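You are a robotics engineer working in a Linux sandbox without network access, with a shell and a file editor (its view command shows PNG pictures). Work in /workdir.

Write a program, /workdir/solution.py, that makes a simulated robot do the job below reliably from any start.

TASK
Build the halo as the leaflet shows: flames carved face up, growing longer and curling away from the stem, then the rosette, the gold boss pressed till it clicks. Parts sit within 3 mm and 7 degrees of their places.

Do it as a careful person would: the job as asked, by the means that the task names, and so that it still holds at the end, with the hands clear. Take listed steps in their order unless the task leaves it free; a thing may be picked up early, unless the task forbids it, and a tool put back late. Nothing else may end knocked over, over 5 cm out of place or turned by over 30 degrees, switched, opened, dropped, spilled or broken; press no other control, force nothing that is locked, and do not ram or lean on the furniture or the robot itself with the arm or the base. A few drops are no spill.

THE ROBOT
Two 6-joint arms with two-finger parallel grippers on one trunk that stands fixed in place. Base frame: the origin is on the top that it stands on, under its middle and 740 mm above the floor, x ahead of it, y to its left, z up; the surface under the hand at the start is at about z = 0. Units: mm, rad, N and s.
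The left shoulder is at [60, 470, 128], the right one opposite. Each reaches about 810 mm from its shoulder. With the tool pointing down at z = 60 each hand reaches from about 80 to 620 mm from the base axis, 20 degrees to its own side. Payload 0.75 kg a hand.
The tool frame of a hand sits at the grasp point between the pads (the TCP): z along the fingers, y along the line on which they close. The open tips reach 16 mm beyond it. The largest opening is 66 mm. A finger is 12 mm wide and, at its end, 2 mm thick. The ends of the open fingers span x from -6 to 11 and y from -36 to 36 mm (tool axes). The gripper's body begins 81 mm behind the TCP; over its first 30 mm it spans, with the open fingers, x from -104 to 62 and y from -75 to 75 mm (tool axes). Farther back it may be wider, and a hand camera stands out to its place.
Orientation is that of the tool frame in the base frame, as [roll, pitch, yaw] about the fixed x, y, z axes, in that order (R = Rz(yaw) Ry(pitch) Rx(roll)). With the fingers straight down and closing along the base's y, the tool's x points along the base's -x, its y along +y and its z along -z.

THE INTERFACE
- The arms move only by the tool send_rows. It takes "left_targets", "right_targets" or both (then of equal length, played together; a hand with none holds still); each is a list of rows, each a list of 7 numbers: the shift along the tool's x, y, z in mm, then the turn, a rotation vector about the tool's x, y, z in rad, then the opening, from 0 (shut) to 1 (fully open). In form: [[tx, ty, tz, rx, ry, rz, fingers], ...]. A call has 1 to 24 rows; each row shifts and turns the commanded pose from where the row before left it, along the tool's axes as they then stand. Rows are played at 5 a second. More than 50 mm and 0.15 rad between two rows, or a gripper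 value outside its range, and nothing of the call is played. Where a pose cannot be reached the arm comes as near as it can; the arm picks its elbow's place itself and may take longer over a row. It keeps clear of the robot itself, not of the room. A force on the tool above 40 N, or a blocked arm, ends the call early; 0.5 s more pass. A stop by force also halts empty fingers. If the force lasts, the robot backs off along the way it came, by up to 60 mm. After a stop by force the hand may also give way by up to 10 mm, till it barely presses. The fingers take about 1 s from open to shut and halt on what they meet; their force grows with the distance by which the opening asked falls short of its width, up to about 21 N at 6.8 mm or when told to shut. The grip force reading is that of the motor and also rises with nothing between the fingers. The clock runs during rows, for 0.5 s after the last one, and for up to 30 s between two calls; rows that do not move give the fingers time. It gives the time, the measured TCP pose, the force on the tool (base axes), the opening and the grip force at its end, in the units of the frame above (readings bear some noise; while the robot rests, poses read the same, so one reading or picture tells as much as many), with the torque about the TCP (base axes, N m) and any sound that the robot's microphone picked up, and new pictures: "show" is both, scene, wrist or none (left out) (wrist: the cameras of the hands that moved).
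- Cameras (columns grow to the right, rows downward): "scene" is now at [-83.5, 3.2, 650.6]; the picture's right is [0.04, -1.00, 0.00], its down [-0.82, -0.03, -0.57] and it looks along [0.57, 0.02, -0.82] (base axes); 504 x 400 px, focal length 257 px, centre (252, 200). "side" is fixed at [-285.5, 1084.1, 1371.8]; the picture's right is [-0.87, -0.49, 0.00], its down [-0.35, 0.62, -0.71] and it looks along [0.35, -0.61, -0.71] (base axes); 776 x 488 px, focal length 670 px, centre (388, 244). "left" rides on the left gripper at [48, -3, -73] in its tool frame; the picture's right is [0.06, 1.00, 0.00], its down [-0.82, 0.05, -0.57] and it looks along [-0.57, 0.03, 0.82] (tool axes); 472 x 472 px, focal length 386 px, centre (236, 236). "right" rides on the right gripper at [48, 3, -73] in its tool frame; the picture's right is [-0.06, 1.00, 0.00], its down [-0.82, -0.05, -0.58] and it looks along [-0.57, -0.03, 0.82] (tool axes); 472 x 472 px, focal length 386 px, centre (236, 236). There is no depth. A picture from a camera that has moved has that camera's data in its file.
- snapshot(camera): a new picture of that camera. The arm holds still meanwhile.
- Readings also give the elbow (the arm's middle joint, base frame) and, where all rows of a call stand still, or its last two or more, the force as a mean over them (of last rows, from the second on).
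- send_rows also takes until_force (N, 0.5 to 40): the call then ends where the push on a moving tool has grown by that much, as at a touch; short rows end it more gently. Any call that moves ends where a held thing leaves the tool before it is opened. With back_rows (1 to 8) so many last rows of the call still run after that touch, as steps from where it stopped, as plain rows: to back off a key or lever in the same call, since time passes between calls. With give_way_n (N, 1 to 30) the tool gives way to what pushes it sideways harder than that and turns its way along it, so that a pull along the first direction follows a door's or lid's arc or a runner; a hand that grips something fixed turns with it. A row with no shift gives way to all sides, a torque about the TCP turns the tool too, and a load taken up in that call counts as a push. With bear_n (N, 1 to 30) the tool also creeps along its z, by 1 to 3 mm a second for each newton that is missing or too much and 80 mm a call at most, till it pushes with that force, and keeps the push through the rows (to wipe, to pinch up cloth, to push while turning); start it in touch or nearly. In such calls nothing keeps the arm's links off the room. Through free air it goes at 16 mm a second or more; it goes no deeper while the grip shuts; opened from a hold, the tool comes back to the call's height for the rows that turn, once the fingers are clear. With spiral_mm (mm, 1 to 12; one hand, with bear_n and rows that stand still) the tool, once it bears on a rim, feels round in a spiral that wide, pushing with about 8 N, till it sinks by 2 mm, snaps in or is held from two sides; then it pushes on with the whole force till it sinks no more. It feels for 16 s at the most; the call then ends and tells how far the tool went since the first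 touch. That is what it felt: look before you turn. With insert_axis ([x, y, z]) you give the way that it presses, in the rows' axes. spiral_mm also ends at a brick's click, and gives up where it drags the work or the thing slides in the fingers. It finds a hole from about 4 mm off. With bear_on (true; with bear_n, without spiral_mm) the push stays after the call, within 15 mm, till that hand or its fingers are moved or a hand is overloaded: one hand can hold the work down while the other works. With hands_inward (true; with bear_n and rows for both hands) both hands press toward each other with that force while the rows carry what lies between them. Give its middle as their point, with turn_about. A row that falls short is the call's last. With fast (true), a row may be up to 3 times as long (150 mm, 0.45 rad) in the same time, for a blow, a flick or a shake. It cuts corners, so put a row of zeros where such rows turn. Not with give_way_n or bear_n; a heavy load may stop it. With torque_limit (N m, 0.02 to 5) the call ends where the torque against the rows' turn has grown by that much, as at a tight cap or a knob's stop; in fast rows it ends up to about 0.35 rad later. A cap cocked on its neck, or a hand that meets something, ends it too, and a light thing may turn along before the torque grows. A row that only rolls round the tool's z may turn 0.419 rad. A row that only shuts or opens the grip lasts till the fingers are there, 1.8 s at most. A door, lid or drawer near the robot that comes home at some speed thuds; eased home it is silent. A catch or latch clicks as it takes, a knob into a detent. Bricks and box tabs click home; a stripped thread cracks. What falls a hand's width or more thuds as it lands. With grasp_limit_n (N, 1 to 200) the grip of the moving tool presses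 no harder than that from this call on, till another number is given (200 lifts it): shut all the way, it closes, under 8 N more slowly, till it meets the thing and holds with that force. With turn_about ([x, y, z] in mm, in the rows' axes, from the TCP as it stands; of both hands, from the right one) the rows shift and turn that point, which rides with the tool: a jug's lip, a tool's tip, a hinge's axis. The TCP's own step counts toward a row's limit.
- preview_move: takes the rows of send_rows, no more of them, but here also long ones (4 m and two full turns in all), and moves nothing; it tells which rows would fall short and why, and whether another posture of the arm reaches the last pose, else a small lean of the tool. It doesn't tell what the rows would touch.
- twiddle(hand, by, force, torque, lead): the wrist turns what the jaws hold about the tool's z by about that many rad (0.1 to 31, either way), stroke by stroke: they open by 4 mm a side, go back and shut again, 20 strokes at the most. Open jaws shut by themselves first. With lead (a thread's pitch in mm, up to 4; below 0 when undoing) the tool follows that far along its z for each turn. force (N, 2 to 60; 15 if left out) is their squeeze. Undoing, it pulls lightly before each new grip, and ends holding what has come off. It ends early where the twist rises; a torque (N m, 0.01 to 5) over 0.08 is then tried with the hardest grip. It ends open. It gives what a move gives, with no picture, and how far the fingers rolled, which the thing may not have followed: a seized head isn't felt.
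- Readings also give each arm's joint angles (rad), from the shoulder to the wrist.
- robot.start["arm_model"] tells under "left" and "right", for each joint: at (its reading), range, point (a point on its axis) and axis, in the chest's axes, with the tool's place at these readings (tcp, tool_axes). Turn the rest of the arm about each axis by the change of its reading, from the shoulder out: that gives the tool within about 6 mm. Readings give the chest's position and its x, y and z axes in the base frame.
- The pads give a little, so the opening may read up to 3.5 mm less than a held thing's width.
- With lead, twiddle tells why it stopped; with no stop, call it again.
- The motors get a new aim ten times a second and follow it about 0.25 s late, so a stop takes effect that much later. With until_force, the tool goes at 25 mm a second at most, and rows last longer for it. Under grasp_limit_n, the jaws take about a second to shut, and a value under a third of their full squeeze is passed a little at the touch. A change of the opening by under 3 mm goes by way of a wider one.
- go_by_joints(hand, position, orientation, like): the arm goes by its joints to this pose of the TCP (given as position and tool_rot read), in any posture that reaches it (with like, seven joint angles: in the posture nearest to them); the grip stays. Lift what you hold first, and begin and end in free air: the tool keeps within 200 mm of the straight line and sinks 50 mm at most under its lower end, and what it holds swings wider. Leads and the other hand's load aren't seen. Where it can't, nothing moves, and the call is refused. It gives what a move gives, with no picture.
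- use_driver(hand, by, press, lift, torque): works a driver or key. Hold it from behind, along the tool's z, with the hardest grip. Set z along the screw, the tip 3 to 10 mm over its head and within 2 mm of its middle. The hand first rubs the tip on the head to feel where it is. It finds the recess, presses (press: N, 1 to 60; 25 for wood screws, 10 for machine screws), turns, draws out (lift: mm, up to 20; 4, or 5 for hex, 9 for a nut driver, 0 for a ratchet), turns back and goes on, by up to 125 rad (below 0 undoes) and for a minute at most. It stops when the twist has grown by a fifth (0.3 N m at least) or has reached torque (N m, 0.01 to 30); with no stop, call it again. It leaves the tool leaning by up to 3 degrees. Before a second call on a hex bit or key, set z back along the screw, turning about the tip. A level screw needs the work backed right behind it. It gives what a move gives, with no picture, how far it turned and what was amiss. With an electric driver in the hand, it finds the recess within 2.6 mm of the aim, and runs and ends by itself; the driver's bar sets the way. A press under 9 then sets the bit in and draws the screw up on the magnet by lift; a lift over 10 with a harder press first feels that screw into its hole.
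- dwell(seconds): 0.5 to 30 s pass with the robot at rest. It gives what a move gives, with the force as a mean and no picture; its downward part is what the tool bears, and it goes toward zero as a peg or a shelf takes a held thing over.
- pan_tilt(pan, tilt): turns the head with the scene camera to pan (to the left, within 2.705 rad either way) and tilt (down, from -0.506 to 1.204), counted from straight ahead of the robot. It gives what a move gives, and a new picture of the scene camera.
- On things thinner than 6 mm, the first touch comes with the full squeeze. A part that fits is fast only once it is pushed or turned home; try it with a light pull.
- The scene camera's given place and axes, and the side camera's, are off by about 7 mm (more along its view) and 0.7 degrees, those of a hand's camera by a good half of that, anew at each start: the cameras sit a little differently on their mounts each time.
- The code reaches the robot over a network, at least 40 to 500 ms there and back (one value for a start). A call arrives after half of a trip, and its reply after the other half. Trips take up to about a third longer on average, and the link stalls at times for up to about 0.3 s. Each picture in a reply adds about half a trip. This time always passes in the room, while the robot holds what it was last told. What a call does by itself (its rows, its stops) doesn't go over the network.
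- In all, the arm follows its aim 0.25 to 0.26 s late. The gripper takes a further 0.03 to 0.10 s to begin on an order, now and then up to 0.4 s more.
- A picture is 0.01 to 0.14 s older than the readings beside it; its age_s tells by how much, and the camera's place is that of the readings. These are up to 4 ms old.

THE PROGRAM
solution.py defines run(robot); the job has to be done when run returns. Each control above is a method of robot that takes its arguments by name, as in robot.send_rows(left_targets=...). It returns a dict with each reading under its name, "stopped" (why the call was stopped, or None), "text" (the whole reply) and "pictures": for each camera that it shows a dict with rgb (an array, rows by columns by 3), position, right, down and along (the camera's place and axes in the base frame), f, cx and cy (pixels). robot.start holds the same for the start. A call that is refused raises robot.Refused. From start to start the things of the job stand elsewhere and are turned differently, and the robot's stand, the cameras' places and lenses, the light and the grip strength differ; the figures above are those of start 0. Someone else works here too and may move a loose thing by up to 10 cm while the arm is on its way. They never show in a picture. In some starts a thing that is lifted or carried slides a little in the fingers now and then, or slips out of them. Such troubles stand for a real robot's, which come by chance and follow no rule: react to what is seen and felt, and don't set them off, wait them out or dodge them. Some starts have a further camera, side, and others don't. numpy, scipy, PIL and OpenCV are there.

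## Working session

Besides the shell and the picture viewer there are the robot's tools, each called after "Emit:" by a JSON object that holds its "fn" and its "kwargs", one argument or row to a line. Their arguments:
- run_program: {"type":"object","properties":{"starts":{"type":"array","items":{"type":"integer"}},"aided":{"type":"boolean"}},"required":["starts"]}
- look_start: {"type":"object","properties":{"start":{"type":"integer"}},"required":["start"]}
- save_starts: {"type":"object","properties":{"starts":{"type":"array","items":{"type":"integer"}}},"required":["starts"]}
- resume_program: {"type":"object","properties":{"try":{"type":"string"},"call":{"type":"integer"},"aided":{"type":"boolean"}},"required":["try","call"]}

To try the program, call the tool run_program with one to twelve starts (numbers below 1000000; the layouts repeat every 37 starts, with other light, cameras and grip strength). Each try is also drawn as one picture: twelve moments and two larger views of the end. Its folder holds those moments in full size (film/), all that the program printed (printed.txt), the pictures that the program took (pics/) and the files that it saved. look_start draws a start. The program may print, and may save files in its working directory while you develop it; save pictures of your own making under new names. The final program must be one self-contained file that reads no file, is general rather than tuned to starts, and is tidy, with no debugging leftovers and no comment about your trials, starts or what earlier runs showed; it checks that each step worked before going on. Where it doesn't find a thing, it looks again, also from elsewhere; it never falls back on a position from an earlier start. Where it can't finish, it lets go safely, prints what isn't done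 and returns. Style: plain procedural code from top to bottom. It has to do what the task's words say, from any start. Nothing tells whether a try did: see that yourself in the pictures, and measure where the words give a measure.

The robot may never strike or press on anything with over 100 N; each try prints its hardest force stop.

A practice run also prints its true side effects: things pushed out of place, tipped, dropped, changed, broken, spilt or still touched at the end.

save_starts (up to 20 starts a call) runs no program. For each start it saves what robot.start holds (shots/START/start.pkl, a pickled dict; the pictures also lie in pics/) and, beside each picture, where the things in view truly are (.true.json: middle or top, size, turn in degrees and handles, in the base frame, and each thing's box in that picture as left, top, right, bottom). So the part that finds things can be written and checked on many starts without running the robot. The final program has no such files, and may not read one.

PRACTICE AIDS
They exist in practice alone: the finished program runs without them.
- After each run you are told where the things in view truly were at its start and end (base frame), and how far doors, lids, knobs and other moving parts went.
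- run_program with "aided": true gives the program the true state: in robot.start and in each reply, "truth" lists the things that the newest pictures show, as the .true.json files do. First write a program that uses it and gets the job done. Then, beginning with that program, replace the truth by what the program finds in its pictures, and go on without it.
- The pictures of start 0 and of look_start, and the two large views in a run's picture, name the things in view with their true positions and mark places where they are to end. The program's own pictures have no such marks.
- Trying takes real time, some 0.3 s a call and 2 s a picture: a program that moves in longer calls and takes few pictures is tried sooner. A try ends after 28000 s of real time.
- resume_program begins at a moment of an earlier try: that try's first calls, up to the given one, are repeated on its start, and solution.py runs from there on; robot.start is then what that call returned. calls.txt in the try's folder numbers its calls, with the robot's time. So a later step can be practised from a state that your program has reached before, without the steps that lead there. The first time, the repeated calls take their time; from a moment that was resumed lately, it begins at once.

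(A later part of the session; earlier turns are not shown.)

View /workdir/v/a.png

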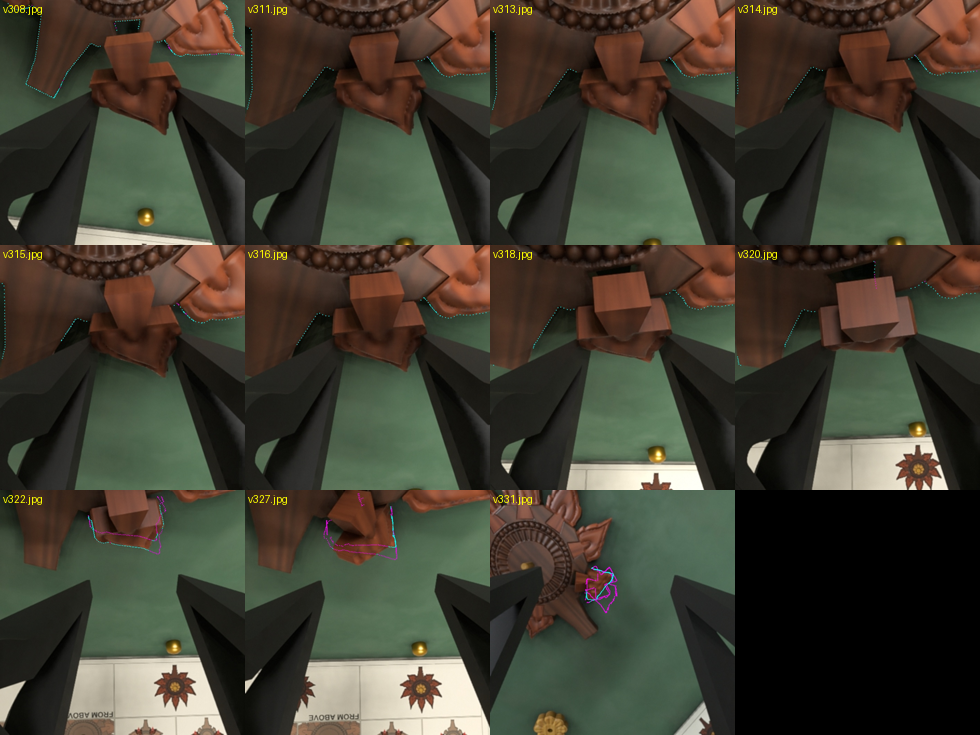

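```bash
cd /workdir && ls && wc -l p/*.py && cat p/a_base.py p/b_arm.py
```

```text
an1.py
an2.py
an3.py
an4.py
ba_disc.py
ba_fl.py
build.py
cal24_left.pkl
cal24_right.pkl
disc.pkl
e1.py
e2.py
e3.py
e4.py
e5.py
e6.py
e7.py
e8.py
ed.py
exp1.py
exp2.py
exp3.py
exp4.py
exp5.py
exp6.py
exp7.py
exp8.py
exp9.py
fits24.pkl
fl_init.py
flames.pkl
geo.py
kin0.py
lg.sh
lib0.py
lib1.py
ml.py
mm.py
mont.py
orth.pkl
p
p_old14
p_old20
p_old22
pics
plot.py
r1.py
r2.py
r3.py
runs
shots
solution.py
start0
t1.py
t10.py
t11.py
t12.py
t13.py
t2.py
t3.py
t4.py
t5.py
t6.py
t7.py
t8.py
t9.py
test1.py
test2.py
tp.py
truths.py
tv.py
v
vis0.py
  206 p/a_base.py
  224 p/b_arm.py
  255 p/c_see.py
  256 p/d_find.py
   52 p/dbg.py
  133 p/e_plan.py
  483 p/f_job.py
 1609 total
"""Builds the flame halo: disc, nine flames, rosette and boss.

Poses are 4x4 matrices in the base frame; lengths are in mm and angles in rad. A part's own frame lies on its
underside: under the middle of a round part, and at a flame's root with x towards its tip.
"""
import cv2
import numpy as np
from numpy.linalg import inv, norm
from scipy.optimize import least_squares
from scipy.spatial.distance import cdist
from scipy.spatial.transform import Rotation

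ARM = {}    # for each hand: joint aim and reading, grip, calibration, and what it holds
ROOM = {}   # the robot, its last reply, the edges of the table and the places of the parts


# ---------------------------------------------------------------- rigid motions

def turn(vector):
    angle = np.sqrt(vector[0] ** 2 + vector[1] ** 2 + vector[2] ** 2)
    if angle < 1e-12:
        return np.eye(3)
    x, y, z = np.asarray(vector) / angle
    cross = np.array([[0, -z, y], [z, 0, -x], [-y, x, 0]])
    return np.eye(3) + np.sin(angle) * cross + (1 - np.cos(angle)) * cross @ cross


def frame(position=(0, 0, 0), axes=np.eye(3)):
    pose = np.eye(4)
    pose[:3, :3], pose[:3, 3] = axes, position
    return pose


def shift(x, y, z):
    return frame((x, y, z))


def rx(angle):
    c, s = np.cos(angle), np.sin(angle)
    return np.array([[1, 0, 0, 0], [0, c, -s, 0], [0, s, c, 0], [0, 0, 0, 1]])


def ry(angle):
    c, s = np.cos(angle), np.sin(angle)
    return np.array([[c, 0, s, 0], [0, 1, 0, 0], [-s, 0, c, 0], [0, 0, 0, 1]])


def rz(angle):
    c, s = np.cos(angle), np.sin(angle)
    return np.array([[c, -s, 0, 0], [s, c, 0, 0], [0, 0, 1, 0], [0, 0, 0, 1]])


def flat(x, y, angle):
    return shift(x, y, 0) @ rz(angle)


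def lifted(pose, height):
    return shift(0, 0, height) @ pose


def apply(pose, points):
    return np.asarray(points, float) @ pose[:3, :3].T + pose[:3, 3]


def heading(pose):
    return np.arctan2(pose[1, 0], pose[0, 0])


def level(pose):
    return flat(pose[0, 3], pose[1, 3], heading(pose))


def slant(pose):
    return np.arccos(min(pose[2, 2], 1))


def twist(pose):
    """A pose as six numbers: its shift and its rotation vector."""
    return np.r_[pose[:3, 3], Rotation.from_matrix(pose[:3, :3]).as_rotvec()]


def gap(a, b):
    """Shift and rotation vector from pose b to pose a, in base axes."""
    return twist(frame(a[:3, 3] - b[:3, 3], a[:3, :3] @ b[:3, :3].T))


# ---------------------------------------------------------------- the parts

DISC, ROSETTE, BOSS = 'disc', 'rosette', 'boss'

# Flame bodies seen from above, carved face up, as they sit left of the crown.
FLAME_BODY = {
    'crown': [(0, -17.9), (16.3, -20.2), (20.5, -20.4), (24.8, -19.8), (27, -16.6), (32.9, -16.1), (40.1, -14.2),
              (51.7, -9.5), (53.7, -7.4), (77.5, -1.7), (80.2, -0.6), (80.2, 0.6), (77.5, 1.7), (53.7, 7.4),
              (51.7, 9.5), (40.1, 14.2), (32.9, 16.1), (27, 16.6), (24.8, 19.8), (20.5, 20.4), (16.3, 20.2),
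              (0, 17.9)],
    'long': [(0, -17.5), (7.1, -19.6), (13.6, -21.1), (15.4, -21.2), (16.9, -18.4), (23.7, -20.1), (29, -20.6),
             (39.2, -20.6), (40.7, -19.4), (48.7, -21), (58.9, -24.2), (61.4, -24.1), (67.3, -26), (67, -24.4),
             (50.4, -10.5), (47.6, -7), (35.8, 5.1), (32.1, 8.2), (27.7, 11.1), (26.3, 14.3), (25, 15.4),
             (20.9, 17.4), (16.3, 18.4), (6.1, 17.8), (3.8, 18.7), (0, 17.7)],
    'medium': [(0, -17.5), (5.8, -19.6), (11.3, -21.1), (12.5, -21.1), (13.7, -18.3), (18.2, -19.6), (22.1, -20.1),
               (31.8, -19.8), (33.3, -18.5), (39.2, -19.3), (45.6, -21.2), (54.6, -22.4), (54.9, -21.9), (54.8, -21),
               (48.2, -15.4), (41.1, -8.7), (29.6, 5.5), (26.5, 8.6), (22.9, 11.1), (21.7, 14.5), (20.4, 15.5),
               (17.7, 17.2), (13.7, 18.4), (7.1, 17.7), (1.7, 18.4), (0, 17.2)],
    'short': [(0, -18.2), (5.2, -20.1), (9, -21.3), (10.1, -21.3), (11, -18.5), (16, -19.9), (20.6, -19.8),
              (25.8, -18.9), (26.9, -17.4), (32, -17.7), (37.1, -18.8), (40.9, -18.2), (44.3, -19.1), (44.2, -17.2),
              (33.6, -7.1), (31.1, -3.1), (22.3, 8.7), (18.5, 11.9), (17.2, 15.8), (13.4, 18.2), (10.7, 18.7),
              (7.1, 18.2), (1.7, 18.7), (0, 17.8)],
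    'tiny': [(0, -18.1), (5.5, -20.6), (7.5, -21), (8, -18.7), (14.3, -19.2), (19.1, -17.4), (20.1, -15.9),
             (24.4, -15.7), (28.7, -16), (30.2, -15), (32.9, -15), (33.1, -13.5), (25, -5), (16.5, 9.6),
             (13.8, 12.3), (13, 15.9), (10.6, 18.1), (8.2, 18.9), (2.9, 17.9), (1.9, 18.8), (0, 17.7)]}


def edge_samples(low, top, step):
    """Points, with their directions, along the lower, upper and jutting upright edges of a solid."""
    sense = np.sign(cv2.contourArea(low[:, :2].astype(np.float32), True))
    points, ways = [], []
    for i in range(len(low)):
        edges = [(ring[i - 1], ring[i]) for ring in (low, top)]
        before, after = low[i - 1] - low[i - 2], low[i] - low[i - 1]
        if sense * np.cross(before, after)[2] > 0.3 * norm(before) * norm(after):
            edges.append((low[i - 1], top[i - 1]))
        for a, b in edges:
            count = max(1, round(norm(b - a) / step))
            points += [a + (b - a) * (k + 0.5) / count for k in range(count)]
            ways += [(b - a) / norm(b - a)] * count
    return np.c_[points, ways]


def model_of(solids, step=1.0):
    """A model made of solids, each given by its lower and its upper ring of corners."""
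    samples = np.concatenate([edge_samples(low, top, step) for low, top in solids])
    moments = cv2.moments(solids[0][0][:, :2].astype(np.float32))
    centre = np.array([moments['m10'] / moments['m00'], moments['m01'] / moments['m00'], 7])
    rim = samples[samples[:, 2] == 0, :3]
    footprint = np.concatenate([rim[::4]] + [rim[::12] * k + centre * [1, 1, 0] * (1 - k) for k in (0.3, 0.65)])
    return dict(solids=solids, points=samples[:, :3], ways=samples[:, 3:], centre=centre, area=moments['m00'],
                footprint=footprint)


def prism(outline, height):
    outline = np.array(outline, float)[:, :2]
    return np.c_[outline, np.zeros(len(outline))], np.c_[outline, np.broadcast_to(height, len(outline))]


def circle(radius, z, count=24):
    angles = np.arange(count) * 2 * np.pi / count
    return np.c_[radius * np.cos(angles), radius * np.sin(angles), np.full(count, z)]


def flame_model(size, side):
    tenon = [(0, 16), (0, 5.68), (-14.15, 9.2), (-14.15, -9.2), (0, -5.68), (0, -16)]
    heights = [14.8, 16, 16, 16, 16, 14.8] + [13.6] * len(FLAME_BODY[size])
    return model_of([prism(np.array(tenon + FLAME_BODY[size]) * [1, side], heights)])


def disc_model():
    side = [(65, -21.12, 0), (65, -6.02, 0), (50.98, -9.55, 0), (50.98, 9.55, 0), (65, 6.02, 0)]
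    rim = [corner[:2] for k in range(-4, 5) for corner in apply(rz(k * np.pi / 5), side)]
    stem = [(-65, 21.12), (-65.1, 16.83), (-71.33, 15.54), (-95.06, 10.97), (-117, 11)]
    return model_of([prism(rim + stem + [(x, -y) for x, y in stem[:0:-1]], 15.2)], 1.5)


def rosette_model():
    angles = np.linspace(-1.24, 1.24, 9)[:-1]
    petal = np.c_[18 + 9.2 * np.cos(angles), 9.2 * np.sin(angles), 0 * angles]
    return model_of([prism(np.concatenate([apply(rz(k * np.pi / 4), petal) for k in range(8)]), 10.6)], 1.2)


def boss_model():
    rings = [circle(*ring) for ring in ((11.05, 0), (11.05, 8.5), (10.2, 11.7), (7.8, 14.5), (4.2, 16.4))]
    return model_of(list(zip(rings, rings[1:])))


def list_parts():
    """All parts in the leaflet's order: model, place on the disc, and how each is gripped and fitted.

    grip is where the fingertips go, width what they hold there, and hinge the point about which the part may tip
    between them. nose is the point that enters, entry how far above its place it meets the slot or the peg, and
    turns the number of ways in which the part fits.
    """
    parts = {DISC: dict(disc_model(), place=np.eye(4), grip=(0, 0, 20), width=8, turns=1)}
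    for k, size in enumerate(FLAME_BODY):
        widest = 0.245 * max(FLAME_BODY[size])[0]
        for side, word in ((1, 'left '), (-1, 'right ')) if k else ((0, ''),):
            parts[f'{word}{size} flame'] = dict(
                flame_model(size, side or 1), place=rz(side * k * np.pi / 5) @ shift(65.4, 0, 0),
                grip=(12.5, -1.2 * side, 2.5), width=40, hinge=(widest, 0, 4.5), nose=(-5, 0, 0), entry=16, turns=1)
    parts[ROSETTE] = dict(rosette_model(), place=shift(0, 0, 16), grip=(0, 0, 2.5), width=52, hinge=(0, 0, 4.5),
                          nose=(0, 0, 0), entry=22, turns=8)
    parts[BOSS] = dict(boss_model(), place=shift(0, 0, 29), grip=(0, 0, 3.5), width=22, hinge=(0, 0, 5.5),
                       nose=(0, 0, 0), entry=9, turns=12)
    return parts


PART = list_parts()
ORDER = list(PART)[1:]
FLAMES = ORDER[:-2]


def halo_model(names):
    """The disc with these parts in their places."""
    return model_of([tuple(apply(PART[name]['place'], ring) for ring in solid)
                     for name in [DISC, *names] for solid in PART[name]['solids']], 1.5)


# ---------------------------------------------------------------- the arms

SIDE = {'left': 1, 'right': -1}
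SHOULDER = {hand: np.array([60., 470 * side, 128]) for hand, side in SIDE.items()}
UPPER_ARM, FOREARM, WRIST, CRANK = 305.9, 300.0, 199.7, 0.1974
JOINT_LOW = np.array([-3.0, -1.8, 0.5, -1.5, 0.2, -2.94])
JOINT_HIGH = np.array([3.0, 1.2, 3.05, 1.5, 2.18, 2.94])
DOWN = np.diag([-1., 1, -1, 1])     # tool pointing down
TIP = shift(3.5, 0, 16)             # between the fingertips, in the tool frame
FULL_OPENING = 66
TRAVEL_HEIGHT = 62                  # of the fingertips
HAND_SHAPE = np.array([(x, side * y, z) for side in (1, -1) for x, y, z in (
    (-2, 30, 16), (9, 30, 16), (3, 10, 16), (-15, 48, -20), (15, 48, -20), (-22, 70, -60), (0, 72, -60), (22, 70, -60),
    (62, 12, -75), (40, 30, -80), (62, 12, -111), (-60, 25, -100), (-104, 12, -111), (-104, 12, -150),
    (50, 50, -200), (-50, 50, -200))])
ELBOW_SHAPE = [(-18, -42, 315), (-18, 42, 315)]     # the back corners of the upper arm


def forward(hand, q):
    return (frame(SHOULDER[hand]) @ rz(q[0]) @ ry(q[1] + CRANK) @ shift(0, 0, UPPER_ARM) @ ry(q[2] - CRANK)
            @ shift(0, 0, FOREARM) @ rz(q[3]) @ ry(q[4]) @ rz(q[5]) @ shift(0, 0, WRIST))


def inverse(hand, pose):
    w = pose[:3, 3] - WRIST * pose[:3, 2] - SHOULDER[hand]
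    waist = np.arctan2(w[1], w[0])
    elbow = np.arccos(np.clip((w @ w - UPPER_ARM ** 2 - FOREARM ** 2) / (2 * UPPER_ARM * FOREARM), -1, 1))
    up = (np.arctan2(np.hypot(w[0], w[1]), w[2])
          - np.arctan2(FOREARM * np.sin(elbow), UPPER_ARM + FOREARM * np.cos(elbow)))
    m = (rz(waist) @ ry(up + elbow)).T @ pose
    return np.array([waist, up - CRANK, elbow + CRANK, np.arctan2(m[1, 2], m[0, 2]),
                     np.arccos(np.clip(m[2, 2], -1, 1)), np.arctan2(m[2, 1], -m[2, 0])])


def tool_at(hand, q):
    """Where the tool truly is when the joints read q."""
    return forward(hand, q + ARM[hand]['calibration'][:6])


def tool(hand):
    return tool_at(hand, ARM[hand]['q'])


def joints_for(hand, pose):
    return inverse(hand, pose) - ARM[hand]['calibration'][:6]


def mount(hand, calibration=None):
    """The hand camera's pose in the tool frame."""
    c = ARM[hand]['calibration'] if calibration is None else calibration
    return ARM[hand]['mount'] @ frame(c[6:9], turn(c[9:]))


def azimuth(hand, point):
    return np.arctan2(point[1] - SHOULDER[hand][1], point[0] - SHOULDER[hand][0])


def read_pose(reply, hand):
    return frame(reply[hand + '_position'], Rotation.from_euler('xyz', reply[hand + '_tool_rot']).as_matrix())


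def camera_pose(picture):
    return frame(picture['position'], np.array([picture['right'], picture['down'], picture['along']]).T)


def opening(hand):
    return ROOM['reply'][hand + '_opening']


def clear(points, spare=0):
    """Whether points keep off the table, the mast, the shoulders, the walls and the leaning leaflets."""
    x, y, z = points.T
    mast = np.hypot(x + 0.3 * np.maximum(z - 95, 0), y) - np.interp(z, (20, 40), (54, 32))
    shoulder = np.hypot(x - 60, abs(y) - 470) - np.interp(z, (95, 135), (93, 62))
    behind = np.minimum(np.interp(y, *ROOM['foot']) + 0.65 * z, ROOM['back wall']) - x - 8
    return z.min() > -8 and min(mast.min(), shoulder.min(), behind.min(), y.min() - ROOM['right wall'] - 8) > spare


def allowed(hand, q, spare=0):
    """Whether the arm may take these joint angles, with so many mm to spare."""
    elbow = apply(frame(SHOULDER[hand]) @ rz(q[0]) @ ry(q[1]), ELBOW_SHAPE)
    return (min((q - JOINT_LOW).min(), (JOINT_HIGH - q).min()) > 0.015 * spare
            and elbow[:, 1].min() - ROOM['right wall'] > spare
            and clear(apply(tool_at(hand, q), HAND_SHAPE), spare)
            and clear(apply(forward(hand, q), HAND_SHAPE[6:]) + [0, 0, 4], spare - 2))


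def raised(pose):
    return lifted(pose, max(0, TRAVEL_HEIGHT - (pose @ TIP)[2, 3]))


def reaches(hand, pose, spare=0):
    """Whether the tool can come down to a pose from the travel height."""
    return all(allowed(hand, joints_for(hand, p), spare) for p in (pose, raised(pose)))


def send(hand, aims, still=2, look=False, **options):
    """Plays joint aims as rows of tool steps. Tells whether all of them were played."""
    arm = ARM[hand]
    poses = [forward(hand, q) for q in [arm['aim'], *aims]]
    steps = [twist(inv(a) @ b).tolist() for a, b in zip(poses, poses[1:])] + [[0.] * 6] * still
    rows = [step + [min(arm['grip'] / FULL_OPENING, 1.)] for step in steps]
    arm['aim'], complete = ([arm['aim'], *aims])[-1], True
    while rows and complete:
        show = 'wrist' if look and len(rows) <= 24 else 'none'
        reply = ROOM['robot'].send_rows(**{hand + '_targets': rows[:24]}, show=show, **options)
        rows, complete = rows[24:], not reply['stopped'] and 'out of reach' not in reply['text']
        ROOM['reply'], arm['q'] = reply, inverse(hand, read_pose(reply, hand))
        ROOM['clicked'] |= 'click' in reply['text']
        dbg_call(hand, reply, complete) #dbg
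    if hand in reply.get('pictures', {}):
        arm['q'] = inverse(hand, camera_pose(reply['pictures'][hand]) @ inv(arm['mount']))
    if not complete:
        arm['aim'] = arm['q']
    return complete


def set_grip(hand, width, look=False):
    ARM[hand]['grip'] = float(width)
    return send(hand, [], still=5, look=look)


def line(hand, start, end, step):
    """Joint angles for a sweep of the tool about the shoulder; the wrist rolls evenly, never through its end stop."""
    ends = []
    for q in (start, end):
        pose = forward(hand, q)
        bearing, radius = azimuth(hand, pose[:3, 3]), norm((pose[:3, 3] - SHOULDER[hand])[:2])
        lean = twist(pose @ rz(q[0] - q[5]) @ DOWN)[3:]
        ends.append(np.r_[bearing, radius, pose[2, 3], lean, q[5] - q[0]])
    change, apart = ends[1] - ends[0], gap(forward(hand, start), forward(hand, end))
    count = int(max(norm(apart[:3]) / step, norm(apart[3:]) / 0.12, abs(change[6]) / 0.12)) + 1
    between = [ends[0] + change * k / count for k in range(1, count)]
    return [inverse(hand, frame(apply(flat(*SHOULDER[hand][:2], v[0]), (v[1], 0, v[2])), turn(v[3:6]))
                    @ DOWN @ rz(v[6])) for v in between] + [end]


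def slack(q, sense):
    """How far the aim of each joint has to lead it, for friction and weight, when it moves in this sense."""
    load = 6.29 * np.sin(q[1] + CRANK) + 3.81 * np.sin(q[1] + q[2])
    return np.where(sense > 0, [2.5, 5 - 1.6 * load, 3.5, 1.5, 3, 4], [-2, -3 - 4 * load, -11, -1.5, -8, -4]) / 1000


def drive(hand, path, **options):
    """Takes the joints along a path, each aim leading by its joint's slack, and eases into the end."""
    arm = ARM[hand]
    before, end = [arm['q'], *path][-2:]
    length = norm(gap(forward(hand, before), forward(hand, end)) * [1, 1, 1, 200, 200, 200])
    path = path[:-1] + [end + (before - end) * left / length for left in (12, 5, 1.5) if left < 0.7 * length] + [end]
    aim, reached, aims = arm['aim'], arm['q'], []
    run = np.zeros(6) #dbg
    for q in path:
        change = q - reached
        moving = abs(change) > 0.0015
        new = np.where(moving, q + slack(q, change), aim)
        reached = np.where(moving, q, reached)
        run = np.where(moving, np.where(run * change > 0, run + change, change), run) #dbg
        step = gap(forward(hand, new), forward(hand, aim))
        count = int(max(norm(step[:3]) / 47, norm(step[3:]) / 0.14)) + 1
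        aims += [aim + (new - aim) * (k + 1) / count for k in range(count)]
        aim = new
    complete = send(hand, aims, **options)
    dbg_miss(hand, end, run) #dbg
    return complete


def move(hand, pose, step=15, **options):
    return drive(hand, line(hand, ARM[hand]['q'], joints_for(hand, pose), step), **options)


def travel(hand, pose, **options):
    """Goes up, across and down to a pose; by way of the open table where the straight way is not clear."""
    other = 'left' if hand == 'right' else 'right'
    if not ARM[other]['parked']:
        park(other)
    if ARM[hand]['parked']:
        renew_aim(hand)
    ARM[hand]['parked'] = False
    up, over = joints_for(hand, raised(tool(hand))), joints_for(hand, raised(pose))
    step = 30 if ARM[hand]['hold'] is not None else 42
    routes = [[up, over]]
    for x, y in ((280, 120), (330, 270)):
        hub = joints_for(hand, shift(x, SIDE[hand] * y, TRAVEL_HEIGHT + 20) @ DOWN)
        routes.append([up, np.r_[hub[:5], up[5]], np.r_[hub[:5], over[5]], over])
    paths = [[q for a, b in zip(route, route[1:]) for q in line(hand, a, b, step)] for route in routes]
    path = min(paths, key=lambda p: sum(not allowed(hand, q, -2) for q in p))
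    path = line(hand, ARM[hand]['q'], up, 15) + path
    if raised(pose)[2, 3] > pose[2, 3] + 1:
        path += [over] + line(hand, over, joints_for(hand, pose), 15)
    return drive(hand, path, **options)


def park(hand):
    """Takes a hand up and aside, clear of the work and of the head camera's view."""
    other = 'left' if hand == 'right' else 'right'
    was_parked, ARM[other]['parked'] = ARM[other]['parked'], True
    travel(hand, shift(320, 450 * SIDE[hand], 230) @ DOWN, still=0)
    ARM[hand]['parked'], ARM[other]['parked'] = True, was_parked


def renew_aim(hand):
    """Tells the arm its aim outright: stops reset it, and steps that are added up let it drift."""
    arm = ARM[hand]
    pose = forward(hand, arm['aim'])
    reply = ROOM['robot'].go_by_joints(hand=hand, position=pose[:3, 3].tolist(),
                                       orientation=Rotation.from_matrix(pose[:3, :3]).as_euler('xyz').tolist(),
                                       like=list(ROOM['reply'][hand + '_joint angles']))
    ROOM['reply'], arm['q'] = reply, inverse(hand, read_pose(reply, hand))
    dbg_call(hand, reply, True) #dbg


def stir(hand, pose, width, calm=0, **options):
    """Eases the tool to a pose while the wrist stirs by so many mm, after some calm rows, to work past friction."""
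    q = joints_for(hand, pose)
    start = ARM[hand]['aim']
    end = q + 0.6 * slack(q, np.ones(6)) + 0.4 * slack(q, -np.ones(6)) - [0, 0, 0.004, 0, 0, 0]
    aims, rows = [], 15 + calm
    for row in range(1, rows + 1):
        size = width / WRIST * np.interp(row, (calm, calm + 3, rows - 4, rows), (0, 1, 1, 0))
        circling = np.array([0, 0, 0, np.sin(1.2 * row), np.sin(0.85 * row), np.sin(row + 1)])
        aims.append(start + (end - start) * min(1, row / 8) + size * circling)
    return send(hand, aims, still=0, **options)
```

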